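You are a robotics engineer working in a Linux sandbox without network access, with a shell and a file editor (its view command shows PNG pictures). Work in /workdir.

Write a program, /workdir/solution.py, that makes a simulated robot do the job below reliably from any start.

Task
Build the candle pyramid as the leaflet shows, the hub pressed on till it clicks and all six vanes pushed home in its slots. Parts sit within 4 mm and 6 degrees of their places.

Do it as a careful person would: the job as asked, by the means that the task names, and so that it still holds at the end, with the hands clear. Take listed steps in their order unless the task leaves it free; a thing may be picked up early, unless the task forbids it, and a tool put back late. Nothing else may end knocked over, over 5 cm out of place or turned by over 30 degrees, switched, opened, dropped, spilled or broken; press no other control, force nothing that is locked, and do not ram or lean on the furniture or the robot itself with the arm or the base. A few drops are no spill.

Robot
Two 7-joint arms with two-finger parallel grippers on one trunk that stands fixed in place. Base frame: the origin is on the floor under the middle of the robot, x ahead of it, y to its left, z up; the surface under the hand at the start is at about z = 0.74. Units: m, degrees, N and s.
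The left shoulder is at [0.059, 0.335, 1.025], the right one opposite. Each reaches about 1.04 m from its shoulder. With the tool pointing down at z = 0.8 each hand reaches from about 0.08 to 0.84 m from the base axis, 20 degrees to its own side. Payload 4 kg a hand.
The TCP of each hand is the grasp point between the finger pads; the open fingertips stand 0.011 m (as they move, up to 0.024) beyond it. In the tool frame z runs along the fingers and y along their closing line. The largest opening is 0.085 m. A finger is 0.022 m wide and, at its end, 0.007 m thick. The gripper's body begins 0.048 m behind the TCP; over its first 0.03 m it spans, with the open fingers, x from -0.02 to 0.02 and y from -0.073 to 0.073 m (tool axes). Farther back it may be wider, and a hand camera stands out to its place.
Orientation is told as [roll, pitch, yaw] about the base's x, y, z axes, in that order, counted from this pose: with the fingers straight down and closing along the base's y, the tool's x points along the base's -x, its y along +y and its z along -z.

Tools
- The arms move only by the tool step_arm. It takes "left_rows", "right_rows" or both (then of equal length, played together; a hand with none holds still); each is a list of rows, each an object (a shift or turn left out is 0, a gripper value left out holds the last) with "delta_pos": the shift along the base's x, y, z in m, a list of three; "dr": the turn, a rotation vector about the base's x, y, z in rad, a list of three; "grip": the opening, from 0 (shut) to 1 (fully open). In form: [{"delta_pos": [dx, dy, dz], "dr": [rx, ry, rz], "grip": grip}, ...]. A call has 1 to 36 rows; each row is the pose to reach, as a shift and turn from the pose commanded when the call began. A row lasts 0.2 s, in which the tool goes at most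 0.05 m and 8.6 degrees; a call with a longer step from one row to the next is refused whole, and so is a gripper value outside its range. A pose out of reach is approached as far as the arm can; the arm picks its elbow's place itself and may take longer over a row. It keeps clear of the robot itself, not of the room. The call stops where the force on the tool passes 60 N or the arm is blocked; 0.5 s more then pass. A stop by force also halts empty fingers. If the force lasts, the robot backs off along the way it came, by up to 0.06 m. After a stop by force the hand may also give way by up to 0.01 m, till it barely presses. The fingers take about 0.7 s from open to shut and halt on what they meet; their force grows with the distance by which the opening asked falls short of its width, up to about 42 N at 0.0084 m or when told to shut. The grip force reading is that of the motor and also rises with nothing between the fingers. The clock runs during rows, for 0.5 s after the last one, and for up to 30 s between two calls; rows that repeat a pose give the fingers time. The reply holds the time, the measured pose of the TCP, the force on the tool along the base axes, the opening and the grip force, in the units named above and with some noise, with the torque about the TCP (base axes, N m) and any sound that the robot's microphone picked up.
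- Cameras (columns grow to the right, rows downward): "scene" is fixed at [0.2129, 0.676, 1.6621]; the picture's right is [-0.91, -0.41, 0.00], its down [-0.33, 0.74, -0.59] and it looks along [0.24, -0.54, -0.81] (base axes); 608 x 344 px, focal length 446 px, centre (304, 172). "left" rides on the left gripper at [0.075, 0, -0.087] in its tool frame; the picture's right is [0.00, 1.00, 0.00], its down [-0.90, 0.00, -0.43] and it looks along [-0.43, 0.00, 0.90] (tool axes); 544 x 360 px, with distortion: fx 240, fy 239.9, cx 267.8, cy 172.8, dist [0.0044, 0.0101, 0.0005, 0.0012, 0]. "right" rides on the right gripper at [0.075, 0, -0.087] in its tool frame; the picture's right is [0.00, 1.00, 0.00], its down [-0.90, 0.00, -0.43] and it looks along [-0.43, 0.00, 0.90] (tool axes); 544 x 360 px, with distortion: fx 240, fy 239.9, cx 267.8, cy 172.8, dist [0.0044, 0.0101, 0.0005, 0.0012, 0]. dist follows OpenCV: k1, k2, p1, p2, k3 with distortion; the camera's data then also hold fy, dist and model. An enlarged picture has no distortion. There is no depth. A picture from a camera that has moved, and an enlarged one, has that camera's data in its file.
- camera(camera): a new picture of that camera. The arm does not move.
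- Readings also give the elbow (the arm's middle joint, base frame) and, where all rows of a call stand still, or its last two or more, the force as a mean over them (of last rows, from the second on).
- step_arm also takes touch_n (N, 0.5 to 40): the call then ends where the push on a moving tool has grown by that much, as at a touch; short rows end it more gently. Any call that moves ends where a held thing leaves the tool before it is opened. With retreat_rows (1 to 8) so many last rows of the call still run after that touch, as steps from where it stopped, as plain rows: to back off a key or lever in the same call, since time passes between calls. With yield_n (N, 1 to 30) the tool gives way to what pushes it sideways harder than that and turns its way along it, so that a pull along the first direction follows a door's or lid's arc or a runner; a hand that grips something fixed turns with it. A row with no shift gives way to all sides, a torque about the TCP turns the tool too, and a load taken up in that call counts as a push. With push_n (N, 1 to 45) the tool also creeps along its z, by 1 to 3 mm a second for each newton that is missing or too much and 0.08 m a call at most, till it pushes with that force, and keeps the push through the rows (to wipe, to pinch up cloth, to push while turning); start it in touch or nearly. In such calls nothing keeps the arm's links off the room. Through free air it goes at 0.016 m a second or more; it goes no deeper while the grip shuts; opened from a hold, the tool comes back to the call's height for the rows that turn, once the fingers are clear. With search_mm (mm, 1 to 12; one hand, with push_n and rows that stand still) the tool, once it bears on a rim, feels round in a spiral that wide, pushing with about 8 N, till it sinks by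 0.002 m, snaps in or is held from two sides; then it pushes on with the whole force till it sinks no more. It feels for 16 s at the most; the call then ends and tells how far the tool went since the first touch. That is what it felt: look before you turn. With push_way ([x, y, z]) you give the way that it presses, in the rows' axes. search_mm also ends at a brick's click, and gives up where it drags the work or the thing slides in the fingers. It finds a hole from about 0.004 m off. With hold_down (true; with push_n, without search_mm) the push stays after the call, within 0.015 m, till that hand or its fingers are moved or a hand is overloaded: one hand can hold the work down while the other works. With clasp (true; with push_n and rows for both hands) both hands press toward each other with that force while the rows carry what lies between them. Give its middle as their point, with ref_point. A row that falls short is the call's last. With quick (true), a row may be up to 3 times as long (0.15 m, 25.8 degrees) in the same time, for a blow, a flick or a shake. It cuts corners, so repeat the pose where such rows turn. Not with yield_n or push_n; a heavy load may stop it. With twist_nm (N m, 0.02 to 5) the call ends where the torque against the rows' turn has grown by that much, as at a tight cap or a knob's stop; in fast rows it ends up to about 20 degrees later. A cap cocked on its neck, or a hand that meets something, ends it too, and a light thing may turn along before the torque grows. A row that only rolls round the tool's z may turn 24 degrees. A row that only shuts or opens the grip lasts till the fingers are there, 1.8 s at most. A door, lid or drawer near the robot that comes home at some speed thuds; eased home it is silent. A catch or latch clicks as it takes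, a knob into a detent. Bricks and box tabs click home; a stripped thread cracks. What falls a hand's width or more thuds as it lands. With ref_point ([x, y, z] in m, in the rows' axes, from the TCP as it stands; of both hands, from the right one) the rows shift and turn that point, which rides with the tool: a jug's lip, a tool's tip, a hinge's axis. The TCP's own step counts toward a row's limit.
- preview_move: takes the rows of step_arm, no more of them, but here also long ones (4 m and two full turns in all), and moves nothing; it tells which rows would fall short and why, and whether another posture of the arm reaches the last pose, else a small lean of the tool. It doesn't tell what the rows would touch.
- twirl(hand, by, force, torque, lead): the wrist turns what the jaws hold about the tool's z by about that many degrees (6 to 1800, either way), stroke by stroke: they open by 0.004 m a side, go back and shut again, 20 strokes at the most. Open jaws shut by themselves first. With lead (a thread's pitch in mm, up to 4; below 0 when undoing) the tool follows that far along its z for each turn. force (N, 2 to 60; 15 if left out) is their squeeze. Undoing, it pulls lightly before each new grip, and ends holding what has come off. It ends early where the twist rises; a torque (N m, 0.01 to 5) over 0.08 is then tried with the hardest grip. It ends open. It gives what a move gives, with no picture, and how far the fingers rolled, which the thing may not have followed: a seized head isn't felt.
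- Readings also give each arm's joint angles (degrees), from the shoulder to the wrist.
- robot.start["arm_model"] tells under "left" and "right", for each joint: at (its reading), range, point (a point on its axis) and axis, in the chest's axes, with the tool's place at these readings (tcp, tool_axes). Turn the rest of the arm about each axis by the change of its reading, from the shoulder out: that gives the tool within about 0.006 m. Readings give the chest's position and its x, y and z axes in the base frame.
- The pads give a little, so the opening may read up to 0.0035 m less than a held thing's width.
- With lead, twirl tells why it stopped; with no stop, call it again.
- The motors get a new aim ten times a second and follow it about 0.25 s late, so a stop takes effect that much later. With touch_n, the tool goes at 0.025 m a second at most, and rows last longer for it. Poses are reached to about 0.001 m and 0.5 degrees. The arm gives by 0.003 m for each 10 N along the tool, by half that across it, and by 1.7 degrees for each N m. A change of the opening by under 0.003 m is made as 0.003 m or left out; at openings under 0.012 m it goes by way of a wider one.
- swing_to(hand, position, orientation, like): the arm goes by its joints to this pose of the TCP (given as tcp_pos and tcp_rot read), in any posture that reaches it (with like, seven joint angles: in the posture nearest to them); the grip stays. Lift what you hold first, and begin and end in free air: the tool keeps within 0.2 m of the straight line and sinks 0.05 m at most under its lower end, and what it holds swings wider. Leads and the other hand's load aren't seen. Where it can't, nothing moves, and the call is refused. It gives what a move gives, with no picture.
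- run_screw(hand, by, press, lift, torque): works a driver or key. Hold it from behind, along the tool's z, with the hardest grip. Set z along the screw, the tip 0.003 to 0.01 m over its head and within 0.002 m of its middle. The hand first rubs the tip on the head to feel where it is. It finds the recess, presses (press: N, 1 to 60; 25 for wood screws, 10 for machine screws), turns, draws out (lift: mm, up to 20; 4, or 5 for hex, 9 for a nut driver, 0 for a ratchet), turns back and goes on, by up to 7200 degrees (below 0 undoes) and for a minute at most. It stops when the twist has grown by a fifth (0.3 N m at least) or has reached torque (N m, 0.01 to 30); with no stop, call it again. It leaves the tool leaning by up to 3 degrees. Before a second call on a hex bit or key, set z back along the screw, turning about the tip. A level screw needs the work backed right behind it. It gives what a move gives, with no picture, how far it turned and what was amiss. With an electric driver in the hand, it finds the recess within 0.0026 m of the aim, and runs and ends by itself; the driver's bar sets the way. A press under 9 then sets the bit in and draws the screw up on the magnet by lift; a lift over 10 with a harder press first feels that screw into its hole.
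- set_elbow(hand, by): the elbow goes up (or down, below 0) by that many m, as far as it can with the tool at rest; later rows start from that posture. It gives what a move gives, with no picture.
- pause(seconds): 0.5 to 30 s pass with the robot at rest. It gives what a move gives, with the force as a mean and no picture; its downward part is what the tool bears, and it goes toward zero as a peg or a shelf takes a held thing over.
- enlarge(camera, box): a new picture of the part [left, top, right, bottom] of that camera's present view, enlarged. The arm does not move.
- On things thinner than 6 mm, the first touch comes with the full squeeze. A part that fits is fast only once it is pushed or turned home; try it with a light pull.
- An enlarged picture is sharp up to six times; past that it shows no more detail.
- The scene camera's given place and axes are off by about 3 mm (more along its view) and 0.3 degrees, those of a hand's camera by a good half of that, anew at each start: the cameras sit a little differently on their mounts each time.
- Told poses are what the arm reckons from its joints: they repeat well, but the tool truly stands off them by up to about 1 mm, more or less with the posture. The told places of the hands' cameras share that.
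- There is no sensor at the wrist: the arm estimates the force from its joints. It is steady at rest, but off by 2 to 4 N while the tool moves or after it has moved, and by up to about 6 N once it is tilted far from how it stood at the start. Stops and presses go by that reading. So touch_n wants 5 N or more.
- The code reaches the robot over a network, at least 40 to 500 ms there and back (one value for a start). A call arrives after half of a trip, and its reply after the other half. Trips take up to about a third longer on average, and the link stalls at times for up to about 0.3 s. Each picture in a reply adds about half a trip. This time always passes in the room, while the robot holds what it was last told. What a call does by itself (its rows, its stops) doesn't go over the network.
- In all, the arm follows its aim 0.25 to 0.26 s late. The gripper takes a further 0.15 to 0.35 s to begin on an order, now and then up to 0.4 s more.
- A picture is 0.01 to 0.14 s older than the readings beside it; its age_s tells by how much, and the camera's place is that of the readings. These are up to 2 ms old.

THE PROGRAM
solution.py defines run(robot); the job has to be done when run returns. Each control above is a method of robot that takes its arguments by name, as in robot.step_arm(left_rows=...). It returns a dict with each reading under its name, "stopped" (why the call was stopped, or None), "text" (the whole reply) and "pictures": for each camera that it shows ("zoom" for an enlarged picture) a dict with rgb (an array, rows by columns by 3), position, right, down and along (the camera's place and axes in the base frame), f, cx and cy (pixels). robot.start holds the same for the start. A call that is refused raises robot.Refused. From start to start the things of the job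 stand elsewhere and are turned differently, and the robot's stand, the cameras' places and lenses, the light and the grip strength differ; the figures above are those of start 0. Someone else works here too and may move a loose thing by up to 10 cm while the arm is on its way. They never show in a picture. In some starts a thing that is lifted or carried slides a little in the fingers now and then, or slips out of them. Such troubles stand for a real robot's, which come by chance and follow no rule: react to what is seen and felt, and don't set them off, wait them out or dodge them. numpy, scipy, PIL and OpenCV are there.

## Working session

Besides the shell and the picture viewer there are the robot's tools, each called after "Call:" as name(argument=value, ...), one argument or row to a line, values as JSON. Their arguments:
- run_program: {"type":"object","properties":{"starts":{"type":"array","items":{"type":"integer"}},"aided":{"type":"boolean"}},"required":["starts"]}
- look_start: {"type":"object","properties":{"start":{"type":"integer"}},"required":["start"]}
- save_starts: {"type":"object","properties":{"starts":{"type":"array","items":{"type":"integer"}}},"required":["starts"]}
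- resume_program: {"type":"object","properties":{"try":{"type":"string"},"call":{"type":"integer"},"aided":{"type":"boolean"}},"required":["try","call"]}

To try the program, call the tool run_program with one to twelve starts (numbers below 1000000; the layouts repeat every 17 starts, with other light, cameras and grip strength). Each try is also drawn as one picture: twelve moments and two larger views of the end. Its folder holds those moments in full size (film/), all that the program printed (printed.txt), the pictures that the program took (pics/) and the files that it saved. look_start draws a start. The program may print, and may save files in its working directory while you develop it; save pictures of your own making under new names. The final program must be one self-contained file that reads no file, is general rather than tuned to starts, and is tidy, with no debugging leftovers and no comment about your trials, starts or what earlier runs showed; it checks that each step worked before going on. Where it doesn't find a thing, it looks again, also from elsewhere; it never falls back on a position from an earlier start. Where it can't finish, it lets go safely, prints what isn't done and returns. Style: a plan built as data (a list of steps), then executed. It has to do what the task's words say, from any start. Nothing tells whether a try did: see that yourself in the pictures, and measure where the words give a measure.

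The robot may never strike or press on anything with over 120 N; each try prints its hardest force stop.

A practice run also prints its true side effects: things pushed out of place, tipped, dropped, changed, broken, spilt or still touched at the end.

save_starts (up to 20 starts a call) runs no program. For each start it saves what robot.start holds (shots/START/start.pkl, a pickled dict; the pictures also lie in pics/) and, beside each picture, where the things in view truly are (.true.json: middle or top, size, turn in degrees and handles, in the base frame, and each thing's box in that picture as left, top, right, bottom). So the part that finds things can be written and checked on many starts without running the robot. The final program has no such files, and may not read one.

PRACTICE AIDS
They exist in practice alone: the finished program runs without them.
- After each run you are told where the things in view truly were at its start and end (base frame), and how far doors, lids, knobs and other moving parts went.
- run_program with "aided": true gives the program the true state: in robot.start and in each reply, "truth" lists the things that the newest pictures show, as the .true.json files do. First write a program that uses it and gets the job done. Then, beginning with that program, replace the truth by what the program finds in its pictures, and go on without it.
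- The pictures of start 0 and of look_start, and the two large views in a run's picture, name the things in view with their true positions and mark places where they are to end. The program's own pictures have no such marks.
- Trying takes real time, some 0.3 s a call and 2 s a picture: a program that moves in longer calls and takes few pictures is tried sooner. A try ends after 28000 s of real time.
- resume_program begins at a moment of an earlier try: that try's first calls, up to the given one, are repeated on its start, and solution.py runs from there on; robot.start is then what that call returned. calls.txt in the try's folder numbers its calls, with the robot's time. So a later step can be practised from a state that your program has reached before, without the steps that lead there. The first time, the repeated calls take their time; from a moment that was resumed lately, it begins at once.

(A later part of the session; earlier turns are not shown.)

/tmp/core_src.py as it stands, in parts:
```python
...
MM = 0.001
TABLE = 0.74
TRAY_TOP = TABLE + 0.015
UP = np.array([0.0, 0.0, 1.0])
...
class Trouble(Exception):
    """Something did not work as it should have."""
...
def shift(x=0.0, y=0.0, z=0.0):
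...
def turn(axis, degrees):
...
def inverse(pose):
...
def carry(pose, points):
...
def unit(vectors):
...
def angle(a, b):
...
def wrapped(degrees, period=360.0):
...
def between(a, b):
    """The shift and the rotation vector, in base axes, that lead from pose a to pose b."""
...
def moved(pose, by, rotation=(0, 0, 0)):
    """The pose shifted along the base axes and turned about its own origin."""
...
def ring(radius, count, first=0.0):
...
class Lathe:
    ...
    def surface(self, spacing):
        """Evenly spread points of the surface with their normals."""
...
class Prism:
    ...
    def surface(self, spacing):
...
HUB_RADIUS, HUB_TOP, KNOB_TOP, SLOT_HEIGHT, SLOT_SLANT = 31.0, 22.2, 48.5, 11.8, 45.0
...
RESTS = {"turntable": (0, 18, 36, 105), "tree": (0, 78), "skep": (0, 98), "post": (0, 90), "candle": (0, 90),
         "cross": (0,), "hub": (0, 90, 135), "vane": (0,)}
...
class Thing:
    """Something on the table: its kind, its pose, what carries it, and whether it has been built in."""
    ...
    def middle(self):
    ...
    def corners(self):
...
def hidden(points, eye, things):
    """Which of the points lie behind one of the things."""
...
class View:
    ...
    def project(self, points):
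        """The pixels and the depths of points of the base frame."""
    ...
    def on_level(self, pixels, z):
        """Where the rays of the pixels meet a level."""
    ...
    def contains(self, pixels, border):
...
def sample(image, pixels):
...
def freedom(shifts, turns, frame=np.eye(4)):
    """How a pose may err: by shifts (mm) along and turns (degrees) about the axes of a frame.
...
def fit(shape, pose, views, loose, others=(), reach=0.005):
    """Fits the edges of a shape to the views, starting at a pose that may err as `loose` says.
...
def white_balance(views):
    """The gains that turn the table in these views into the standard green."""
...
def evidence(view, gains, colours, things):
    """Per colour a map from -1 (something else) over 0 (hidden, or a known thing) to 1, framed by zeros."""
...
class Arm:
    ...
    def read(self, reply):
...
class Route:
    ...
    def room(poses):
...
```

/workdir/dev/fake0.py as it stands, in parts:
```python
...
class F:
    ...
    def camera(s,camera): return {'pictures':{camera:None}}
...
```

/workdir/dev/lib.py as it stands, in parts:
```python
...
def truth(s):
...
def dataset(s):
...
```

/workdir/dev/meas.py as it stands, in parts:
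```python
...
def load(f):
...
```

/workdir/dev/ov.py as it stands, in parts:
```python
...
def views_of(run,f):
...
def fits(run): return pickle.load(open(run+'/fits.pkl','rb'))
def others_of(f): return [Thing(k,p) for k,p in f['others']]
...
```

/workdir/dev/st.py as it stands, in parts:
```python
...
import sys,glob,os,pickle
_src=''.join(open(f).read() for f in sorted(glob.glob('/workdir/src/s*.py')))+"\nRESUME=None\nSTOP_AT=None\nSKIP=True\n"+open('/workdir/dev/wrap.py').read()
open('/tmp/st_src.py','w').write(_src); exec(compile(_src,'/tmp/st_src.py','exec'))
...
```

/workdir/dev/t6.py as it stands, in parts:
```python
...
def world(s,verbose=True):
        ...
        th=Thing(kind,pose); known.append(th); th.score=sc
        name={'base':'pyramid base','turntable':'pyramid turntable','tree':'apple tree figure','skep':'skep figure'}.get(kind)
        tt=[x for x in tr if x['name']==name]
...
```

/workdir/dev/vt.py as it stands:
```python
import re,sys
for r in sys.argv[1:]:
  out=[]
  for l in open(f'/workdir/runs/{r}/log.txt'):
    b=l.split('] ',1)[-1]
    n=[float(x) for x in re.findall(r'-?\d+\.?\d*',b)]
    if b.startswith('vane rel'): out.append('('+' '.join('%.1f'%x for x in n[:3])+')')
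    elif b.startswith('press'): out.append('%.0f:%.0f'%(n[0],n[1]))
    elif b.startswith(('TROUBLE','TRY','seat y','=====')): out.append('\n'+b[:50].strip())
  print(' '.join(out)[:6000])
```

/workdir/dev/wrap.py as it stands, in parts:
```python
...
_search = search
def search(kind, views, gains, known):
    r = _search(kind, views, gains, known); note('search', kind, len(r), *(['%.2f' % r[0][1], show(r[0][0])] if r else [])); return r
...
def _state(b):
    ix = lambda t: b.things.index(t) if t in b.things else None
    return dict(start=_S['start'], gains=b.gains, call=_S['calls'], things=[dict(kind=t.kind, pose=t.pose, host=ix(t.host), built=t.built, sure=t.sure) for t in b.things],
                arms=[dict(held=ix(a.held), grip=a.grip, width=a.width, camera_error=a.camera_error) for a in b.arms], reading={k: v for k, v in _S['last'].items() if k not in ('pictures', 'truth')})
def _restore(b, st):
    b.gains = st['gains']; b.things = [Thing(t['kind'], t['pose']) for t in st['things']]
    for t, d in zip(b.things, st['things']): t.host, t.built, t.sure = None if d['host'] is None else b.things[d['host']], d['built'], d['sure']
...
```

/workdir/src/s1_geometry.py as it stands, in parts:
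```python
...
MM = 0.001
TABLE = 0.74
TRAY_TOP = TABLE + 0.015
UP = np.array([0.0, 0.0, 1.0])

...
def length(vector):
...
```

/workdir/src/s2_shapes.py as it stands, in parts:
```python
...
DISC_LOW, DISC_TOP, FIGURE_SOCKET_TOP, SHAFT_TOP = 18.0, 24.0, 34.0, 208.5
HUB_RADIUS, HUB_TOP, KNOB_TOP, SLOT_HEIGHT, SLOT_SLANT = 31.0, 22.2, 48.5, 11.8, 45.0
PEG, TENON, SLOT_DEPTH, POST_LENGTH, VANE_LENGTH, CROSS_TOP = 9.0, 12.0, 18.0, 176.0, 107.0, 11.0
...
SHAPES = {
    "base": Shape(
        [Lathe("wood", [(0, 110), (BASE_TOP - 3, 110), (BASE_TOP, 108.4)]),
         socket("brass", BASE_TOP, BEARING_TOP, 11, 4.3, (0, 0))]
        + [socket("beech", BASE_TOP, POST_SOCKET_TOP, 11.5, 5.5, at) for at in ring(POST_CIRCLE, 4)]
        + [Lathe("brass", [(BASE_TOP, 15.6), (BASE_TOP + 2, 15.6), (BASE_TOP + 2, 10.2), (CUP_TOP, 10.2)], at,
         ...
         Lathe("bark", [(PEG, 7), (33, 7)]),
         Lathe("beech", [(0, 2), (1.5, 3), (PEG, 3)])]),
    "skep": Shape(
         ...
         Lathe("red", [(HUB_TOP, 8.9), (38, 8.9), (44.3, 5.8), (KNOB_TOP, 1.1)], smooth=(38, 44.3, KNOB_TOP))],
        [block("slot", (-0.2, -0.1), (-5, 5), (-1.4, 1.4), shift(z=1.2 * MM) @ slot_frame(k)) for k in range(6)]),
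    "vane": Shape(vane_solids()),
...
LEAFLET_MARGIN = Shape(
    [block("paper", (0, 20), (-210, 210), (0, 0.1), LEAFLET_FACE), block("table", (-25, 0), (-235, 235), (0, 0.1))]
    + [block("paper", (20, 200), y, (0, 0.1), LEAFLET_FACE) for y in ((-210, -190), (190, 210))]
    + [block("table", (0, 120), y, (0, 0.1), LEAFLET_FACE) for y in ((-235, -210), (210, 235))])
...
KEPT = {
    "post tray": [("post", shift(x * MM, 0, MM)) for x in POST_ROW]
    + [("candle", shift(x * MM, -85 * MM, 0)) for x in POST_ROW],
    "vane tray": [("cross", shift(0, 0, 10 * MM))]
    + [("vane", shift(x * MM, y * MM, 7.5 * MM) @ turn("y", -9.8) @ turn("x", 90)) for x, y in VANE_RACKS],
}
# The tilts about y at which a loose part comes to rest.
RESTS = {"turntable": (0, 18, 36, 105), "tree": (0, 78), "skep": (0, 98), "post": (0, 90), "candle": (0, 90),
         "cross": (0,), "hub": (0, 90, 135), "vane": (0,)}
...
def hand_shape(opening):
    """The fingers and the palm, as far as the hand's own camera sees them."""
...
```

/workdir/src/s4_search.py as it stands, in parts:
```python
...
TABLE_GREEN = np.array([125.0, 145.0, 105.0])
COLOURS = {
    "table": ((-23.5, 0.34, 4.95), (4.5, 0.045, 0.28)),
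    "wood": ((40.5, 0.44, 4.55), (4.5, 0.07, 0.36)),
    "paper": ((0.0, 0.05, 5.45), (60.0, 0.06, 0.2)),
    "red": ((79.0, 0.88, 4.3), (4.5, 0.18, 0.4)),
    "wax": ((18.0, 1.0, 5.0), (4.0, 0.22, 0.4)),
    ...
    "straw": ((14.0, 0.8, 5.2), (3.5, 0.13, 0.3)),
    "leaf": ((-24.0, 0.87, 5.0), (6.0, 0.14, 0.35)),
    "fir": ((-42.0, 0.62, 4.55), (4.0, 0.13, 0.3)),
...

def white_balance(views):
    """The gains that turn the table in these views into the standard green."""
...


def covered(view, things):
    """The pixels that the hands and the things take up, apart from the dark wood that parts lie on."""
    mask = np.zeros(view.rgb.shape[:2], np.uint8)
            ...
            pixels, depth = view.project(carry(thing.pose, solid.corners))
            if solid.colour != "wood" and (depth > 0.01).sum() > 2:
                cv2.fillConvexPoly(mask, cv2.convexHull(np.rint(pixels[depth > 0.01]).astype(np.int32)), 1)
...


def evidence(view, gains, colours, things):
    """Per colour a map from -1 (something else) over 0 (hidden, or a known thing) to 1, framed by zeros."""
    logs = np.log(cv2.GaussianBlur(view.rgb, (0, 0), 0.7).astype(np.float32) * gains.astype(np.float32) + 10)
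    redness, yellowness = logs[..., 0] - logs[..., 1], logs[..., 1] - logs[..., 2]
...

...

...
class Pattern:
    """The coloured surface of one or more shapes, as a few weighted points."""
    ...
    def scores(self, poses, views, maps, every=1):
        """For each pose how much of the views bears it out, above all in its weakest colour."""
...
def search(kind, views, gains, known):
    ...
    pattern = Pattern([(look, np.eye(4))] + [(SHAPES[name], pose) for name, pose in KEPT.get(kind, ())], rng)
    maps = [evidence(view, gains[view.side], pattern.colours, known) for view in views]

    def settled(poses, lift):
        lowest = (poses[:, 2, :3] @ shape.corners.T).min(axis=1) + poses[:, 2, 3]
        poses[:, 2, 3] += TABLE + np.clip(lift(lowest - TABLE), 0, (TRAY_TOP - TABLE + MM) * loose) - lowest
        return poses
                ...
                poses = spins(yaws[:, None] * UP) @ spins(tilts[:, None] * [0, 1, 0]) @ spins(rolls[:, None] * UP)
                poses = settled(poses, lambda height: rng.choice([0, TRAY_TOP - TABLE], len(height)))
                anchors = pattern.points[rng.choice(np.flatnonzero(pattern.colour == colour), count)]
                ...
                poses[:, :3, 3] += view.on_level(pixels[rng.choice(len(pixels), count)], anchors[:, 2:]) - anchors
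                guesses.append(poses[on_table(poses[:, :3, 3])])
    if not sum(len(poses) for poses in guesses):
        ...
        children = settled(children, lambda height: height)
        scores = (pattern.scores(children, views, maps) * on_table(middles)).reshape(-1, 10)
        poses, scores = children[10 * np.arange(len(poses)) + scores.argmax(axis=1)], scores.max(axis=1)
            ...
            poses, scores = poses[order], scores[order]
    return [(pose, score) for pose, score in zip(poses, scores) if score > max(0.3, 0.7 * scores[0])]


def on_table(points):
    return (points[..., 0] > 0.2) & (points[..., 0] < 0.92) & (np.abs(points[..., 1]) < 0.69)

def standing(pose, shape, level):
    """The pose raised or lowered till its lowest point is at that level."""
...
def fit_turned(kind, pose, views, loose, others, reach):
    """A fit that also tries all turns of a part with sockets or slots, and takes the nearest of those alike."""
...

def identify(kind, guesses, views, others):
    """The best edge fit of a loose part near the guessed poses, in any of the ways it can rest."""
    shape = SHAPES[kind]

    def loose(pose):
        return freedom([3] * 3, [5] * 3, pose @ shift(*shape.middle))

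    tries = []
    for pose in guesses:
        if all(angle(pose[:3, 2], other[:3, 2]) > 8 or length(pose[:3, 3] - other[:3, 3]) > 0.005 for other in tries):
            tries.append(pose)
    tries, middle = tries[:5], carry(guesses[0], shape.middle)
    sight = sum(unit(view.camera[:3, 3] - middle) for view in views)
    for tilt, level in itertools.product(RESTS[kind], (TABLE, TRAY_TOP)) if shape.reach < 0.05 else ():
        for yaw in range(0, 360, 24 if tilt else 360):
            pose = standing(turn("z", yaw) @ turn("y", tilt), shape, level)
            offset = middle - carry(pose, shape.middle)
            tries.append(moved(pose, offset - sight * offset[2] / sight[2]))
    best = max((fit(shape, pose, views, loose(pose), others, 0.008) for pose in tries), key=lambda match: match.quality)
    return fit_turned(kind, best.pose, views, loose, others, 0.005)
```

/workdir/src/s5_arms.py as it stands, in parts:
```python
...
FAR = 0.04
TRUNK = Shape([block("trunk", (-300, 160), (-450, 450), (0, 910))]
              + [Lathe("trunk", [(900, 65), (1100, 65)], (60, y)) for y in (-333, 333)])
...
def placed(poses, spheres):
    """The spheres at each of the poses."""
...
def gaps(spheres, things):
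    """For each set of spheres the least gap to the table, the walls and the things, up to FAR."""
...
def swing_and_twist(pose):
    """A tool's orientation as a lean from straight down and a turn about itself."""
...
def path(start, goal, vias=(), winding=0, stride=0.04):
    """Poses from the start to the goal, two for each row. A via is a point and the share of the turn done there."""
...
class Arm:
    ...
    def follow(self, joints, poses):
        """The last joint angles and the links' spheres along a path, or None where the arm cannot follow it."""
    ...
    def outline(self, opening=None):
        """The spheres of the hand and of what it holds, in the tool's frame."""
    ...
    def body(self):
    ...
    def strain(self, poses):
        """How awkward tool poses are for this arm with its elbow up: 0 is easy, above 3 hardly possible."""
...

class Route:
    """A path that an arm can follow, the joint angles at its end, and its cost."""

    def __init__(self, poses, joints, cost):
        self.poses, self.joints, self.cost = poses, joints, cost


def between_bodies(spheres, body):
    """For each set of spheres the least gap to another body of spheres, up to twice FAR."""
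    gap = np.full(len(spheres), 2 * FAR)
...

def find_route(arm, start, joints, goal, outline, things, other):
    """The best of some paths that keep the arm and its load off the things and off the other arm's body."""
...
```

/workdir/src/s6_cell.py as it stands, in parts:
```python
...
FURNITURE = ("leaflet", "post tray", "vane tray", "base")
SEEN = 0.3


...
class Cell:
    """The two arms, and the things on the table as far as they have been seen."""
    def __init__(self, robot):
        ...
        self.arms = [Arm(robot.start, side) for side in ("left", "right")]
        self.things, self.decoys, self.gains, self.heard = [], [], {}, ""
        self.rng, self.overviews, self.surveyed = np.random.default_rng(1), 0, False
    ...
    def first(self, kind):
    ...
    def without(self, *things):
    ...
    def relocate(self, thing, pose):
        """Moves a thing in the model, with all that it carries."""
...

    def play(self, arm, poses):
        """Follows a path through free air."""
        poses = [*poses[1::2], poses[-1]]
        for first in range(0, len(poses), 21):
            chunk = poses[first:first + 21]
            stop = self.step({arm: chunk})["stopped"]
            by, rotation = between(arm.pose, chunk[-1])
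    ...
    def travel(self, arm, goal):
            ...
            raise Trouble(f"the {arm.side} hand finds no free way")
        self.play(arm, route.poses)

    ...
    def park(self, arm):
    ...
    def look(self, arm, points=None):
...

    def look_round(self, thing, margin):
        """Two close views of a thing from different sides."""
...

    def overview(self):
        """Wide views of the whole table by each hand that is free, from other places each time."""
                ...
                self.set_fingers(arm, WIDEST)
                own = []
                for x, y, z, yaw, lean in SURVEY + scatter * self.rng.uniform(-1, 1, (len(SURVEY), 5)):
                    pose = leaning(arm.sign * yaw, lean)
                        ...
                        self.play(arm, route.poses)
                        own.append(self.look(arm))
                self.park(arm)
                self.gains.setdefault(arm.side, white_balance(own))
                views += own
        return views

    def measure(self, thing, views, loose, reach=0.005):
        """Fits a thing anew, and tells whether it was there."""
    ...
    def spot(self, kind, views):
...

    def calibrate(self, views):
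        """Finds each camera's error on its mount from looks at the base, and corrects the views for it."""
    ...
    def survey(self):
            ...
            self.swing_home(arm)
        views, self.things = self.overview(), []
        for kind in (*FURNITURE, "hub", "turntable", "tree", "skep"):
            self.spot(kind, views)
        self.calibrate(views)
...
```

```bash
cd /workdir
cd dev && cat > ds.py <<'E'
"""survey datasets: sets() yields (name, views, gains, truth)"""
from ov import *
def survey_views(run):
    run='/workdir/runs/'+run; st=pickle.load(open(sorted(glob.glob(run+'/state_*.pkl'),key=lambda f:int(f.split('_')[-1][:-4]))[0],'rb'))
    V=views_of(run,[f for f in fits(run) if f['kind']=='base'][0])
    for v in V: v.camera=v.told@st['arms'][v.side=='right']['camera_error']
    return V
def sets(only=None):
    for name in [f'008_start{s}' for s in range(17,26)]+[f'020_start{s}' for s in (11,12,13,14,15,16,2,3)]:
        s=int(name.split('start')[1])
        if only and s not in only: continue
        V=dataset(s)[2] if name[:3]=='008' else survey_views(name)
        yield name,V,{h:white_balance([v for v in V if v.side==h]) for h in('left','right')},truth(s%17)
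E
python3 - <<'E'
from ds import *
for name,V,g,tr in sets():
    P=[]
    for v in V:
        m=evidence(v,g[v.side],['table'],[])[0][1:-1,1:-1]>0.5
        m=cv2.morphologyEx(m.astype(np.uint8),cv2.MORPH_OPEN,np.ones((7,7),np.uint8))
        P.append(v.on_level(np.argwhere(m)[::7,::-1],TABLE))
    P=np.concatenate(P); P=P[(abs(P[:,1])<1)&(P[:,0]>0)&(P[:,0]<1.2)]
    t={x['name'][:12]:x for x in tr}
    print(name[4:],np.percentile(P[:,0],[.05,99.95]).round(3),np.percentile(P[:,1],[.05,99.95]).round(3),*[(k[-4:],t[k]['centre'],t[k]['tilt']) for k in('pyramid turn','skep figure','apple tree f')])
E
```

```text
start17 [0.265 1.007] [-0.622  0.728] ('turn', [0.536, 0.46, 0.844], 0) ('gure', [0.509, 0.291, 0.777], 0) ('ee f', [0.647, 0.342, 0.773], 0)
start18 [0.216 1.156] [-0.672  0.994] ('turn', [0.466, 0.531, 0.844], 0) ('gure', [0.561, 0.483, 0.762], 0) ('ee f', [0.636, 0.289, 0.773], 0)
start19 [0.266 1.151] [-0.92   0.732] ('turn', [0.712, 0.463, 0.838], 21) ('gure', [0.362, 0.06, 0.762], 0) ('ee f', [0.294, 0.235, 0.773], 0)
start20 [0.216 1.047] [-0.674  0.987] ('turn', [0.473, 0.504, 0.844], 0) ('gure', [0.261, 0.115, 0.762], 0) ('ee f', [0.555, 0.347, 0.767], 78)
start21 [0.216 1.102] [-0.672  0.985] ('turn', [0.529, 0.501, 0.838], 19) ('gure', [0.461, 0.327, 0.777], 0) ('ee f', [0.578, 0.134, 0.773], 0)
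start22 [0.214 1.119] [-0.723  0.994] ('turn', [0.456, 0.428, 0.844], 0) ('gure', [0.55, 0.136, 0.777], 0) ('ee f', [0.346, 0.418, 0.773], 0)
start23 [0.132 1.096] [-0.774  0.996] ('turn', [0.619, 0.348, 0.844], 0) ('gure', [0.282, 0.125, 0.753], 100) ('ee f', [0.299, 0.035, 0.773], 0)
start24 [0.266 1.095] [-0.724  0.996] ('turn', [0.58, 0.416, 0.838], 38) ('gure', [0.387, 0.419, 0.762], 0) ('ee f', [0.292, 0.091, 0.773], 0)
start25 [0.267 1.016] [-0.672  0.675] ('turn', [0.659, 0.405, 0.844], 0) ('gure', [0.695, 0.276, 0.753], 97) ('ee f', [0.6, 0.142, 0.752], 78)
start11 [0.266 1.028] [-0.673  0.677] ('turn', [0.656, 0.431, 0.859], 0) ('gure', [0.303, 0.394, 0.753], 98) ('ee f', [0.576, 0.105, 0.752], 77)
start12 [0.266 1.134] [-0.622  0.728] ('turn', [0.612, 0.336, 0.859], 0) ('gure', [0.322, 0.498, 0.762], 0) ('ee f', [0.437, 0.471, 0.773], 0)
start13 [0.215 1.072] [-0.727  0.958] ('turn', [0.505, 0.381, 0.844], 0) ('gure', [0.45, 0.228, 0.777], 0) ('ee f', [0.364, 0.4, 0.773], 0)Traceback (most recent call last):
  File "<stdin>", line 10, in <module>
KeyError: 'apple tree f'
```

```bash
cd /workdir && python3 - <<'E'
import re
p='src/s4_search.py'; s=open(p).read()
old=s[s.index('def white_balance(views):'):s.index('def covered(view, things):')]
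new='''class Room:
    """The light and the table's place, as the first wide views show them."""

    def __init__(self, views):
        self.gains = {side: white_balance([view for view in views if view.side == side]) for side in ("left", "right")}
        spots = np.stack(np.meshgrid(np.arange(10, 80), np.arange(-85, 86), TABLE * 100, indexing="ij"), axis=-1)[:, :, 0] / 100
        green = sum(sample(evidence(view, self, ["table"], ())[0], view.project(spots)[0] + 1) for view in views).clip(-1, 1)
        width = round(TABLE_SIZE[1] * 100)
        rises = np.diff(np.cumsum(np.cumsum(green[::-1], axis=0)[::-1], axis=1)[:, :, None][:, [np.arange(171 - width), np.arange(width, 171)]], axis=1)
        x, y = np.unravel_index(rises[:, 0, :, 0].argmax(), (70, 171 - width))
        self.corner = spots[x, y, :2] + [-0.005, 0.005]

    def on_table(self, points, margin=0.0):
        offsets = points[..., :2] - self.corner
        return np.all((offsets > margin) & (offsets < TABLE_SIZE - margin), axis=-1)


def white_balance(views):
    """The gains that turn the table in these views into the standard green."""
    pixels = np.concatenate([view.rgb[::4, ::4].reshape(-1, 3) for view in views]).astype(float)
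    green = (pixels[:, 1] ** 2 > 1.25 * pixels[:, 0] * pixels[:, 2]) & (pixels[:, 1] > np.maximum(pixels[:, 0], 60))
    return TABLE_GREEN / np.median(pixels[green], axis=0) if green.sum() > 100 else np.ones(3)


'''
new=new.replace('''        spots = np.stack(np.meshgrid(np.arange(10, 80), np.arange(-85, 86), TABLE * 100, indexing="ij"), axis=-1)[:, :, 0] / 100
        green = sum(sample(evidence(view, self, ["table"], ())[0], view.project(spots)[0] + 1) for view in views).clip(-1, 1)
        width = round(TABLE_SIZE[1] * 100)
        rises = np.diff(np.cumsum(np.cumsum(green[::-1], axis=0)[::-1], axis=1)[:, :, None][:, [np.arange(171 - width), np.arange(width, 171)]], axis=1)
        x, y = np.unravel_index(rises[:, 0, :, 0].argmax(), (70, 171 - width))
        self.corner = spots[x, y, :2] + [-0.005, 0.005]
''','''        spots = np.array([[(x / 100, y / 100, TABLE) for y in range(-85, 86)] for x in range(10, 70)])
        green = sum(sample(evidence(view, self, ["table"], ())[0], view.project(spots)[0] + 1) for view in views).clip(-1, 1)
        width = round(TABLE_SIZE[1] * 100)
        near, side = max(itertools.product(range(30), range(spots.shape[1] - width)),
                         key=lambda corner: green[corner[0]:, corner[1]:corner[1] + width].sum())
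        self.corner = spots[near, side, :2] - 0.005
''')
s=s.replace(old,new)
s=s.replace('def evidence(view, gains, colours, things):','def evidence(view, room, colours, things):')
s=s.replace('* gains.astype(np.float32) + 10)','* room.gains[view.side].astype(np.float32) + 10)')
s=s.replace('def search(kind, views, gains, known):','def search(kind, views, room, known):')
s=s.replace('''    maps = [evidence(view, gains[view.side], pattern.colours, known) for view in views]
''','''    maps = [evidence(view, room, pattern.colours, known) for view in views]
    for view, table in zip(views, maps) if loose else ():
        pixels = np.argwhere(table.max(axis=0) > 0)
        table[(slice(None), *pixels[~room.on_table(view.on_level(pixels[:, ::-1] - 1, TABLE))].T)] = 0
''')
s=s.replace('poses[on_table(poses[:, :3, 3])]','poses[room.on_table(poses[:, :3, 3])]').replace('* on_table(middles)','* room.on_table(middles)')
old=s[s.index('def on_table(points):'):s.index('def standing(')]
s=s.replace(old,'')
open(p,'w').write(s)
p='src/s1_geometry.py'; s=open(p).read()
s=s.replace("TABLE = 0.74\n","TABLE = 0.74\nTABLE_SIZE = np.array([0.7, 1.35])\n")
open(p,'w').write(s)
p='src/s6_cell.py'; s=open(p).read()
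s=s.replace("self.things, self.decoys, self.gains, self.heard = [], [], {}, \"\"","self.things, self.decoys, self.room, self.heard = [], [], None, \"\"")
s=s.replace('''                own = []
''','').replace("own.append(self.look(arm))","views.append(self.look(arm))").replace('''                self.gains.setdefault(arm.side, white_balance(own))
                views += own
''','')
s=s.replace("self.gains","self.room")
s=s.replace('''        views, self.things = self.overview(), []
''','''        views, self.things = self.overview(), []
        self.room = Room(views)
''')
open(p,'w').write(s)
p='dev/wrap.py'; s=open(p).read()
s=s.replace("gains=b.gains,","room=b.room.__dict__,").replace("b.gains = st['gains'];","b.room = Room.__new__(Room); b.room.__dict__ = st.get('room') or dict(gains=st['gains'], corner=np.array([.24, -.675]));")
open(p,'w').write(s)
E
cd dev && cat > s1.py <<'E'
from ds import *
only=[int(a) for a in sys.argv[1:]]
NAMES={'turntable':'pyramid turntable','skep':'skep figure','tree':'apple tree figure'}
for name,V,g,tr in sets(only):
    t0=time.time(); c=Cell.__new__(Cell); c.things=[]; c.decoys=[]; c.room=Room(V); out=[]; t={x['name']:x for x in tr}
    for kind in (*FURNITURE,'hub','turntable','tree','skep'):
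        try:
            r=search(kind,V,c.room,c.things) if kind in RESTS else None
            c.spot(kind,V)
        except Trouble as e: out.append(kind+' NONE'); continue
        if kind in NAMES and NAMES[kind] in t: out.append('%s %.0f (%.2f)'%(kind,1000*length(c.first(kind).middle()-t[NAMES[kind]]['centre']),r[0][1]))
        elif r: out.append('%s %s (%.2f)'%(kind,c.first(kind).middle().round(2),r[0][1]))
    pickle.dump([(x.kind,x.pose,c.things.index(x.host) if x.host else None) for x in c.things],open(f'/tmp/lay{int(name.split("start")[1])%17}.pkl','wb'))
    print(name[9:],c.room.corner.round(3),*out,'%.0fs'%(time.time()-t0),flush=True)
E
python3 s1.py
```

```text
17 [ 0.265 -0.625] hub [ 0.58 -0.16  0.76] (1.71) turntable 6 (5.94) tree 15 (0.58) skep 9 (3.52) 7s
18 [ 0.215 -0.675] hub [ 0.26 -0.08  0.77] (2.01) turntable 4 (5.44) tree 13 (1.05) skep 4 (2.11) 6s
19 [ 0.265 -0.625] hub [ 0.55 -0.14  0.79] (1.79) turntable 9 (2.89) tree 14 (0.56) skep 1 (2.05) 6s
20 [ 0.215 -0.675] hub [ 0.54 -0.28  0.78] (1.44) turntable 3 (6.04) tree 20 (0.69) skep 3 (1.88) 6s
21 [ 0.215 -0.675] hub [ 0.58 -0.09  0.78] (1.84) turntable 4 (5.30) tree 16 (0.71) skep 9 (3.44) 6s
22 [ 0.215 -0.725] hub [ 0.5  -0.22  0.78] (1.64) turntable 1 (7.15) tree 8 (1.48) skep 7 (3.17) 6s
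23 [ 0.265 -0.775] hub [ 0.32 -0.17  0.76] (1.36) turntable 4 (6.51) tree 16 (0.54) skep 2 (4.18) 6s
24 [ 0.265 -0.725] hub [ 0.59 -0.25  0.78] (1.08) turntable 7 (4.55) tree 15 (0.53) skep 2 (2.12) 6s
25 [ 0.265 -0.675] hub [ 0.56 -0.2   0.78] (1.68) turntable 12 (5.71) tree 43 (0.52) skep 1 (3.81) 6s
11 [ 0.265 -0.675] hub [ 0.52 -0.21  0.78] (2.33) turntable 10 (3.02) tree 4 (4.11) skep 3 (2.73) 5s
12 [ 0.265 -0.625] hub [ 0.58 -0.23  0.78] (1.88) turntable 6 (5.65) tree 10 (0.70) skep 8 (3.81) 5s
13 [ 0.215 -0.725] hub [ 0.53 -0.33  0.78] (1.68) turntable 18 (5.17) tree 10 (1.14) skep 9 (3.67) 5s
14 [ 0.215 -0.675] hub [ 0.51 -0.23  0.78] (1.71) turntable 12 (4.63) tree [0.24 0.24 0.79] (0.58) skep 6 (3.40) 5s
15 [ 0.265 -0.625] hub [ 0.56 -0.17  0.78] (1.48) turntable 6 (2.60) tree 2 (0.32) skep 2 (1.39) 5s
16 [ 0.265 -0.625] hub [0.39 0.06 0.78] (1.77) turntable 6 (4.33) tree 7 (0.56) skep 2 (2.26) 5s
2 [ 0.265 -0.625] hub [ 0.54 -0.13  0.78] (1.67) turntable 10 (1.73) tree 14 (0.74) skep 3 (1.50) 5s
3 [ 0.215 -0.675] hub [ 0.54 -0.28  0.78] (1.77) turntable 8 (3.85) tree 2 (2.37) skep 2 (1.60) 5s
```

```bash
cd /workdir/dev && cat > s2.py <<'E'
from ds import *
allf=[];tab=[]
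for name,V,g,tr in sets():
    t={x['name']:x for x in tr}.get('apple tree figure')
    if not t or t['tilt']: continue
    room=Room(V); c=np.array(t['centre'])+UP*0.0165; F=[];E=[];T=[]
    for v in V:
        p,d=v.project(c); r=0.011*v.f/d
        if not v.contains(p,r+1) or covered(v,[])[int(p[1]),int(p[0])]: continue
        logs=np.log(cv2.GaussianBlur(v.rgb,(0,0),0.7).astype(np.float32)*room.gains[v.side]+10); a,b=logs[...,0]-logs[...,1],logs[...,1]-logs[...,2]
        f=np.dstack([np.degrees(np.arctan2(a,b)),np.hypot(a,b),logs[...,1]]); yy,xx=np.mgrid[:360,:544]; R=np.hypot(xx-p[0],yy-p[1]); m=R<r
        F.append(f[m]); E.append(evidence(v,room,['leaf'],[])[0][1:-1,1:-1][m].mean())
    F=np.concatenate(F); allf.append(F); print(name[9:],np.percentile(F,[10,50,90],axis=0).T.round(2).tolist(),np.round(E,1))
F=np.concatenate(allf); print(np.percentile(F,[2,16,50,84,98],axis=0).T)
E
python3 s2.py
```

```text
Traceback (most recent call last):
  File "/workdir/dev/s2.py", line 12, in <module>
    F.append(f[m]); E.append(evidence(v,room,['leaf'],[])[0][1:-1,1:-1][m].mean())
             ~^^^
IndexError: boolean index did not match indexed array along axis 0; size of axis is 358 but size of corresponding boolean axis is 360
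```

```bash
cd /workdir/dev && sed -i 's/np.mgrid\[:360,:544\]/np.mgrid[:f.shape[0],:f.shape[1]]/; s/np.percentile(F,\[10,50,90\],axis=0).T.round(2).tolist()/np.percentile(F,[10,50,90],axis=0).T.round(2).ravel()/' s2.py && python3 s2.py
```

```text
17 [-28.11 -26.53 -16.18   0.74   0.84   0.95   5.08   5.3    5.45] [0.8 1.  1.  1. ]
18 [-28.   -26.89 -17.63   0.75   0.9    1.04   5.01   5.25   5.42] [0.9 0.9 1.  1. ]
19 [-27.59 -26.85 -24.55   0.72   0.86   0.97   5.07   5.29   5.42] [1.  0.9]
21 [-28.44 -26.97 -21.6    0.75   0.85   0.99   4.99   5.22   5.42] [0.9 0.9 1.  1. ]
22 [-28.34 -27.43 -22.48   0.78   0.95   1.08   4.84   5.14   5.35] [1.  0.9 1.  0.9]
23 [-28.19 -26.72 -23.     0.72   0.86   1.06   4.9    5.19   5.31] [0.9 1. ]
24 [-28.27 -25.91 -19.42   0.71   0.9    1.06   4.98   5.19   5.42] [0.9 1.  1. ]
12 [-27.68 -22.73  31.06   0.65   0.77   0.94   4.78   5.11   5.33] [ 0.9 -1.   1. ]
13 [-27.72 -26.66  12.14   0.54   0.87   0.99   5.01   5.19   5.32] [-0.  1.  1.]
15 [-27.46 -26.14 -21.59   0.71   0.87   1.     4.88   5.15   5.33] [1. 1. 1.]
16 [-27.68 -25.95   4.97   0.68   0.82   0.98   4.8    5.15   5.34] [0.9 0.3]
2 [-27.93 -27.06 -24.4    0.72   0.87   1.01   4.99   5.27   5.41] [0.9 1. ]
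[[-28.6552 -27.8159 -26.6924 -21.219   30.047 ]
 [  0.6298   0.7394   0.8676   0.9817   1.0919]
 [  4.7625   4.9987   5.2046   5.3577   5.4655]]
```

```bash
cd /workdir && sed -i 's/Lathe("beech", \[(0, 2), (1.5, 3), (PEG, 3)\])/Lathe("peg", [(0, 2), (1.5, 3), (PEG, 3)])/' src/s2_shapes.py && sed -i 's/"leaf": ((-24.0, 0.87, 5.0), (6.0, 0.14, 0.35))/"leaf": ((-25.5, 0.87, 5.05), (5.0, 0.14, 0.35))/' src/s4_search.py && cd dev && python3 s1.py | sed -E 's/\[ 0\.2[16]5 -0\.[0-9]+\] hub \[[^]]*\]//' && python3 - <<'E'
from ov import *
import collections
Q=collections.defaultdict(list)
for run in glob.glob('/workdir/runs/020*')+glob.glob('/workdir/runs/01[2389]*'):
    for f in fits(run):
        Q[(f['tag'].split('[')[0],f['kind'])].append(f['q'])
for k in sorted(Q): print(k,len(Q[k]),np.percentile(Q[k],[0,10,50,100]).round(2))
E
```

```text
17  (1.71) turntable 6 (5.94) tree 4 (4.23) skep 1 (4.94) 4s
18  (2.01) turntable 4 (5.44) tree 4 (4.44) skep 1 (4.59) 4s
19  (1.79) turntable 9 (2.89) tree 4 (2.80) skep 1 (4.65) 4s
20  (1.44) turntable 3 (6.04) tree 29 (3.48) skep 2 (5.14) 4s
21  (1.84) turntable 4 (5.30) tree 3 (4.54) skep 1 (4.10) 4s
22  (1.64) turntable 1 (7.15) tree 6 (5.76) skep 2 (4.94) 5s
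23  (1.36) turntable 4 (6.51) tree 3 (3.73) skep 4 (4.07) 5s
24  (1.08) turntable 7 (4.55) tree 5 (4.36) skep 1 (5.62) 4s
25  (1.68) turntable 12 (5.71) tree 18 (5.79) skep 3 (3.54) 4s
11  (2.33) turntable 10 (3.02) tree 7 (5.77) skep 17 (2.45) 4s
12  (1.88) turntable 6 (5.65) tree 13 (2.33) skep 6 (5.30) 4s
13  (1.68) turntable 18 (5.17) tree 7 (3.87) skep 1 (5.17) 4s
14  (1.71) turntable 12 (4.63) tree [0.25 0.23 0.78] (2.41) skep 1 (5.18) 4s
15  (1.48) turntable 6 (2.60) tree 7 (4.39) skep 1 (5.04) 4s
16  (1.77) turntable 6 (4.33) tree 1 (1.88) skep 3 (2.81) 4s
2  (1.67) turntable 10 (1.73) tree 1 (3.22) skep 1 (5.23) 4s
3  (1.77) turntable 8 (3.85) tree 31 (3.63) skep 1 (6.12) 4s
('find_in_hand', 'candle') 11 [0.55 0.6  0.76 0.82]
('find_in_hand', 'cross') 2 [0.54 0.54 0.55 0.56]
('find_in_hand', 'hub') 2 [0.72 0.72 0.73 0.75]
('find_in_hand', 'post') 8 [0.41 0.42 0.5  0.58]
('find_in_hand', 'skep') 2 [0.6  0.6  0.62 0.64]
('find_in_hand', 'tree') 9 [0.41 0.42 0.49 0.72]
('find_in_hand', 'turntable') 10 [0.45 0.64 0.71 0.79]
('find_in_hand', 'vane') 33 [0.28 0.32 0.67 0.8 ]
('fit', 'base') 134 [0.24 0.43 0.51 0.82]
('fit', 'candle') 32 [0.37 0.45 0.76 0.9 ]
('fit', 'cross') 15 [0.45 0.48 0.63 0.88]
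('fit', 'hub') 146 [0.07 0.56 0.74 0.94]
('fit', 'leaflet') 60 [0.08 0.4  0.63 0.79]
('fit', 'post') 32 [0.38 0.46 0.58 0.66]
('fit', 'post tray') 68 [0.28 0.35 0.41 0.54]
('fit', 'skep') 8 [0.61 0.62 0.76 0.83]
('fit', 'tree') 13 [0.3  0.37 0.62 0.76]
('fit', 'turntable') 41 [0.08 0.54 0.73 0.82]
('fit', 'vane') 97 [0.07 0.54 0.7  0.93]
('fit', 'vane tray') 70 [0.28 0.34 0.38 0.52]
('fit_turned', 'turntable') 53 [0.43 0.69 0.76 0.85]
('gauge_rotor', 'hub') 16 [0.06 0.08 0.59 0.79]
('identify', 'hub') 4 [0.35 0.44 0.66 0.81]
('identify', 'skep') 10 [0.54 0.55 0.59 0.6 ]
('identify', 'tree') 37 [0.   0.17 0.63 0.75]
('identify', 'turntable') 10 [0.43 0.55 0.74 0.8 ]
```

```bash
cd /workdir && python3 - <<'E'
p='src/s4_search.py'; s=open(p).read()
def rep(a,b):
    global s
    assert s.count(a)==1,(a,s.count(a)); s=s.replace(a,b)
rep('''apart from the dark wood that parts lie on."""''','''apart from the dark faces that parts may lie on."""''')
rep('''if solid.colour != "wood" and''','''if solid.colour not in ("wood", "fir") and''')
rep('''def search(kind, views, room, known):
    """Poses at which the colours of the views suggest a thing of this kind, with their scores, best first."""
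    rng, shape, loose = np.random.default_rng(len(views)), SHAPES[kind], kind in RESTS
    look = LEAFLET_MARGIN if kind == "leaflet" else shape
    pattern = Pattern([(look, np.eye(4))] + [(SHAPES[name], pose) for name, pose in KEPT.get(kind, ())], rng)
''','''def levels(things):
    """The heights at which a loose part may lie: on the table, on a tray or the base, or on the turntable."""
    return [TABLE, TRAY_TOP] + [thing.pose[2, 3] + DISC_TOP * MM for thing in things if thing.kind == "turntable" and thing.built]


def search(kind, views, room, known, load=()):
    """Poses at which the colours of the views suggest a thing of this kind with its load, best first."""
    rng, shape, loose = np.random.default_rng(len(views)), SHAPES[kind], kind in RESTS
    pattern = Pattern([(LEAFLET_MARGIN if kind == "leaflet" else shape, np.eye(4)), *load], rng)
    lifts = np.array(levels(known)) - TABLE
''')
rep('''(TRAY_TOP - TABLE + MM) * loose) - lowest''','''(lifts[-1] + MM) * loose) - lowest''')
rep('''rng.choice([0, TRAY_TOP - TABLE], len(height))''','''rng.choice(lifts, len(height))''')
rep('''    return [(pose, score) for pose, score in zip(poses, scores) if score > max(0.3, 0.7 * scores[0])]''','''    note("score", kind, "%.2f" % scores[0])
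    return list(poses[scores > max(0.3, 0.7 * scores[0])])''')
old=s[s.index('def identify('):]
s=s.replace(old,'''def identify(kind, guesses, views, others):
    """The best edge fit of a loose part near the guessed poses, in any of the ways it can rest."""
    shape = SHAPES[kind]
    points, _, colours = shape.surface(shape.reach / 8)
    heart = points[np.isin(colours, list(COLOURS))].mean(axis=0)

    def loose(pose):
        return freedom([3] * 3, [5] * 3, pose @ shift(*heart))

    tries = []
    for pose in guesses:
        if all(angle(pose[:3, 2], other[:3, 2]) > 8 or length(pose[:3, 3] - other[:3, 3]) > 0.005 for other in tries):
            tries.append(pose)
    tries, place = tries[:5], carry(guesses[0], heart)
    sight = sum(unit(view.camera[:3, 3] - place) for view in views)
    for tilt, level in itertools.product(RESTS[kind], levels(others)) if shape.reach < 0.05 else ():
        for yaw in range(0, 360, 20 if tilt else 360):
            pose = standing(turn("z", yaw) @ turn("y", tilt), shape, level)
            offset = place - carry(pose, heart)
            if abs(offset[2]) < 0.012:
                tries.append(moved(pose, offset - sight * offset[2] / sight[2]))
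    best = max((fit(shape, pose, views, loose(pose), others, 0.008) for pose in tries), key=lambda match: match.quality)
    return fit_turned(kind, best.pose, views, loose, others, 0.005)
''')
open(p,'w').write(s)

p='src/s2_shapes.py'; s=open(p).read()
rep('"tree": (0, 78)','"tree": (0, 55, 78, 100)')
rep('48.5, 11.8, 45.0','48.5, 12.3, 45.0')
rep('shift(z=1.2 * MM)','shift(z=0.7 * MM)')
open(p,'w').write(s)

p='src/s5_arms.py'; s=open(p).read()
old=s[s.index('class Route:'):s.index('def between_bodies')]
s=s.replace(old,'''class Route:
    """A path that an arm can follow, in shorter rows where it is tight, the joint angles at its end, and its cost."""

    def __init__(self, poses, gap, joints, cost):
        self.rows = [pose for k, pose in enumerate(poses) if k % 2 or gap[max(k - 2, 0):k + 3].min() < 0.018] + [poses[-1]]
        self.joints, self.cost = joints, cost


''')
old=s[s.index('def find_route('):]
s=s.replace(old,'''def way_clear(pose, room):
    """The point nearby that best takes the tool out of a tight place."""
    shifts = np.array([(0, 0, 0), -0.05 * pose[:3, 2]] + [(x, y, 0.01) for x, y in ring(0.04, 12)])
    gap = room(np.array([moved(pose, by * share) for by in shifts for share in (0.2, 0.5, 1)])).reshape(-1, 3)
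    worth = np.where(gap.min(axis=1) > gap[0, 0] - MM, gap[:, 2].clip(None, 0.03), -1)
    return pose[:3, 3] + shifts[worth.argmax()] * (worth.max() > worth[0] + 0.006)


def find_route(arm, start, joints, goal, outline, things, other):
    """The best of some paths that keep the arm and its load off the things and off the other arm's body."""
    things, other = [*things, Thing("trunk", np.eye(4), TRUNK)], other[other[:, 3] > 0.004]

    def room(poses):
        spheres = placed(poses, outline)
        return np.minimum(gaps(spheres, things), between_bodies(spheres[:, ::-2], other) - 0.01)

    ends, rng, ways = room(np.array([start, goal])), np.random.default_rng(0), [[]]
    least = np.maximum(ends - 0.003, np.minimum(ends - 0.0005, 0.001))
    a, b = way_clear(start, room), way_clear(goal, room)
    leave = [np.r_[a, 0]] * (length(a - start[:3, 3]) > 0)
    arrive = [np.r_[b, 1]] * (length(b - goal[:3, 3]) > 0)
    for level in np.arange(max(a[2], b[2]), max(a[2], b[2], 1.2) + 0.05, 0.045):
        first, last = np.r_[a[:2], level, 0], np.r_[b[:2], level, 1]
        inner = np.r_[0.38, (a[1] + b[1]) / 2 + 0.08 * arm.sign, level, 0.5]
        for middle in ([], [inner], [inner * [1, 1, 1, 0], inner * [1, 1, 1, 2]]):
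            ways.append([*leave, first, *middle, last, *arrive])
    detours = []
    for _ in range(30):
        first, last = np.r_[a + UP * rng.uniform(0, 0.22), 0], np.r_[b + UP * rng.uniform(0, 0.22), 1]
        inner = np.r_[rng.uniform(0.3, 0.7), (a[1] + b[1]) / 2 + rng.normal(0, 0.15), rng.uniform(0.9, 1.2), rng.random()]
        detours.append([*leave, first, inner, last, *arrive])
    roll = wrapped(swing_and_twist(goal)[1] - swing_and_twist(start)[1])
    for choice in (ways, detours):
        paths = [path(start, goal, vias, winding) for winding in (0, -np.sign(roll)) for vias in choice]
        best, failures = None, 0
        for poses in sorted(paths, key=len):
            if failures > 14 or (best and best.cost < 0.01 * len(poses)):
                break
            steps = np.diff(poses[:, :3], axis=0, prepend=start[None, :3]) * [0.1, 0.1, 0.1, 1]
            gone = np.cumsum(np.linalg.norm(steps, axis=(1, 2)))
            needed = np.minimum(least[0] + 0.04 * gone, least[1] + 0.04 * (gone[-1] - gone)).clip(None, 0.012)
            gap = room(poses)
            cost = 0.01 * len(poses) + 0.06 * np.sum((1 - gap / FAR) ** 2)
            if (gap < needed).any() or (best and cost >= best.cost):
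                continue
            followed = arm.follow(joints, poses)
            if followed and gaps(followed[1], things[:-1]).min() > 0.005 and between_bodies(followed[1], other).min() > 0.01:
                best = Route(poses, gap, followed[0], cost)
            else:
                failures += 1
        if best:
            return best
    return None
''')
open(p,'w').write(s)

p='src/s6_cell.py'; s=open(p).read()
rep('''    def play(self, arm, poses):
        """Follows a path through free air."""
        poses = [*poses[1::2], poses[-1]]
        for first in range(0, len(poses), 21):
            chunk = poses[first:first + 21]
''','''    def play(self, arm, route):
        """Follows a route through free air."""
        for first in range(0, len(route.rows), 21):
            chunk = route.rows[first:first + 21]
''')
s=s.replace('route.poses)','route)')
rep('SEEN = 0.3\n','SEEN, WELL_SEEN = 0.3, 0.5\n')
old=s[s.index('    def look_round(self'):s.index('    def overview(self')]
s=s.replace(old,'''    def peer(self, arm, thing, margin, earlier):
        """A close view of a thing, from another side than the earlier views."""
        middle, partner = thing.middle(), self.other(arm)
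        distances = np.array([0.17, 0.24, 0.32]) + thing.shape.reach
        poses = np.array([self.aimed(arm, middle, *setting)
                          for setting in itertools.product(distances, range(0, 360, 30), (-25, -5, 45, 70))])
        eyes, spheres = (poses @ arm.mount)[:, :3, 3], placed(poses, arm.outline())
        costs = arm.strain(poses) + 5 * np.linalg.norm(eyes - middle, axis=1)
        costs += [length(between(arm.pose, pose)[1]) / 3 for pose in poses]
        costs += 100 * (np.minimum(gaps(spheres, self.things), between_bodies(spheres, partner.body())) < 0.025)
        for view in earlier:
            costs += 8 * (unit(eyes - middle) @ unit(view.camera[:3, 3] - middle) - 0.75).clip(0) / 0.25
        spots = carry(thing.pose, thing.shape.surface(thing.shape.reach / 3)[0])
        screens = self.without(thing) + [Thing("hand", partner.pose, hand_shape(partner.opening))]
        order = sorted(np.argsort(costs)[:40], key=lambda k: costs[k] + 4 * hidden(spots, eyes[k], screens).mean())
        route = next(filter(None, (self.route(arm, poses[k]) for k in order[:12])), None)
        if not route:
            raise Trouble(f"no camera gets near the {thing.kind}")
        self.play(arm, route)
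        return self.look(arm, np.concatenate([thing.corners() + offset for offset in np.r_[np.eye(3), -np.eye(3)] * margin]))

    def look_round(self, thing, margin, earlier=()):
        """The earlier views of a thing and two more, by the nearest hand that is free."""
        arm = min((arm for arm in self.arms if not arm.held), key=lambda arm: length(arm.points[1] - thing.middle()))
        self.park(self.other(arm))
        views = list(earlier)
        for _ in range(2):
            views.append(self.peer(arm, thing, margin, views))
        return views

''')
old=s[s.index('    def measure(self'):s.index('    def calibrate(self')]
s=s.replace(old,'''    def measure(self, thing, views, loose, reach=0.005, or_else=()):
        """Fits a thing anew, from other poses as well if it fits poorly, and tells whether it was there."""
        others = self.without(thing)
        best = fit(thing.shape, thing.pose, views, loose, others, reach)
        for pose in or_else if best.quality < WELL_SEEN else ():
            match = fit(thing.shape, pose, views, loose, others, reach)
            best = match if match.quality > best.quality + 0.05 else best
        if best.quality >= SEEN:
            self.relocate(thing, best.pose)
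        return best.quality >= SEEN

    def locate(self, thing, views):
        """Finds a thing in wide views, and takes what it carries along in the model."""
        riders = [rider for rider in self.things if rider.host is thing or (rider.built and thing.kind == "base")]
        load = [(rider.shape, inverse(thing.pose) @ rider.pose) for rider in riders if not rider.built]
        known = self.without(thing, *riders)
        guesses = search(thing.kind, views, self.room, known + self.decoys, load)
        if not guesses:
            raise Trouble(f"no {thing.kind} is to be seen")
        if thing.kind in FURNITURE:
            fits = [fit(thing.shape, pose, views, freedom([4, 4, 0.5], [0.1, 0.1, 2], pose), known, 0.012) for pose in guesses[:6]]
            guesses = [max(fits, key=lambda match: match.quality).pose]
        if thing.kind == "base":
            guesses = sorted((guesses[0] @ turn("z", yaw) for yaw in range(0, 360, 90)),
                             key=lambda pose: angle(pose[:3, 0], thing.pose[:3, 0]))
        self.relocate(thing, guesses[0])
        thing.sure = thing.kind in FURNITURE

    def spot(self, kind, views):
        """Adds a thing of a kind that the views show and that is not known yet, with what is kept on it."""
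        thing = Thing(kind, np.eye(4))
        self.things += [Thing(name, pose, host=thing) for name, pose in KEPT.get(kind, ())]
        self.locate(thing, views)
        self.things.append(thing)

    def inspect(self, thing):
        """Finds out from close by how a loose thing lies. One that is not there is struck from the model."""
        views, others = [], self.without(thing)
        for _ in range(2):
            views = self.look_round(thing, 0.025, views)
            guesses = search(thing.kind, views, self.room, others)
            match = identify(thing.kind, guesses[:1] + [thing.pose] + guesses[1:], views, others)
            if not guesses or match.quality >= WELL_SEEN:
                break
            thing.pose = match.pose
        if match.quality < SEEN:
            self.things.remove(thing)
            self.decoys = self.decoys[-2:] + [thing] * bool(guesses)
            raise Trouble(f"the {thing.kind} is not where it seemed to be")
        if length(match.pose[:3, 3] - thing.pose[:3, 3]) > 0.01:
            thing.host = None
        thing.pose, thing.sure = match.pose, True

''')
open(p,'w').write(s)
E
cat > dev/s3.py <<'E'
"""re-run identify on logged close views"""
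from ds import *
def note(*a): pass
import lib; lib.note=note
for name in sys.argv[1:]:
    run='/workdir/runs/'+name; room=Room(survey_views(name)); tr={x['name']:x for x in truth(int(name.split('start')[1])%17)}; done=set()
    for f in fits(run):
        if f['tag']!='identify' or (f['kind'],round(f['start'][0,3],1),round(f['start'][1,3],1)) in done: continue
        done.add((f['kind'],round(f['start'][0,3],1),round(f['start'][1,3],1)))
        V=views_of(run,f); O=others_of(f); t0=time.time(); g=search(f['kind'],V,room,O); m=identify(f['kind'],g[:1]+[f['start']]+g[1:],V,O)
        t=tr.get({'turntable':'pyramid turntable','skep':'skep figure','tree':'apple tree figure'}.get(f['kind']))
        print(name[9:],f['call'],f['kind'],len(g),'q %.2f -> %.2f'%(f['q'],m.quality),'tilt %.0f'%angle(m.pose[:3,2],UP),t and ('true %d err %.1f'%(t['tilt'],1000*length(carry(m.pose,SHAPES[f['kind']].middle)-t['centre']))),'%.0fs'%(time.time()-t0))
E
cd dev && python3 s3.py 020_start2 020_start14 020_start11 020_start3 020_start15 020_start16
```

```text
2 43 turntable 16 q 0.43 -> 0.71 tilt 21 true 21 err 2.3 1s
2 72 tree 16 q 0.29 -> 0.68 tilt 0 true 0 err 1.5 1s
2 128 tree 0 q 0.16 -> 0.18 tilt 56 true 0 err 911.8 3s
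2 157 tree 0 q 0.00 -> 0.00 tilt 78 true 0 err 752.7 1s
14 43 turntable 16 q 0.80 -> 0.80 tilt 0 true 0 err 1.4 1s
14 72 tree 16 q 0.38 -> 0.78 tilt 0 None 1s
11 43 turntable 16 q 0.57 -> 0.56 tilt 0 true 0 err 1.5 1s
11 71 tree 16 q 0.66 -> 0.65 tilt 77 true 77 err 1.6 2s
3 43 turntable 16 q 0.76 -> 0.76 tilt 0 true 0 err 1.9 1s
3 70 tree 16 q 0.63 -> 0.62 tilt 78 true 78 err 1.5 3s
3 95 skep 16 q 0.54 -> 0.54 tilt 0 true 0 err 1.4 3s
3 301 hub 16 q 0.81 -> 0.81 tilt 0 None 3s
15 42 turntable 16 q 0.71 -> 0.71 tilt 0 true 0 err 1.3 1s
15 71 tree 0 q 0.26 -> 0.25 tilt 55 true 0 err 756.0 3s
15 101 tree 16 q 0.75 -> 0.75 tilt 0 true 0 err 0.8 1s
15 125 skep 16 q 0.56 -> 0.56 tilt 0 true 0 err 2.1 3s
15 323 hub 16 q 0.66 -> 0.66 tilt 1 None 5s
16 42 turntable 16 q 0.80 -> 0.80 tilt 0 true 0 err 2.5 1s
16 70 tree 0 q 0.22 -> 0.30 tilt 81 true 0 err 1155.3 3s
16 100 tree 16 q 0.74 -> 0.74 tilt 1 true 0 err 2.1 1s
16 126 skep 16 q 0.59 -> 0.59 tilt 0 true 0 err 1.9 3s
```

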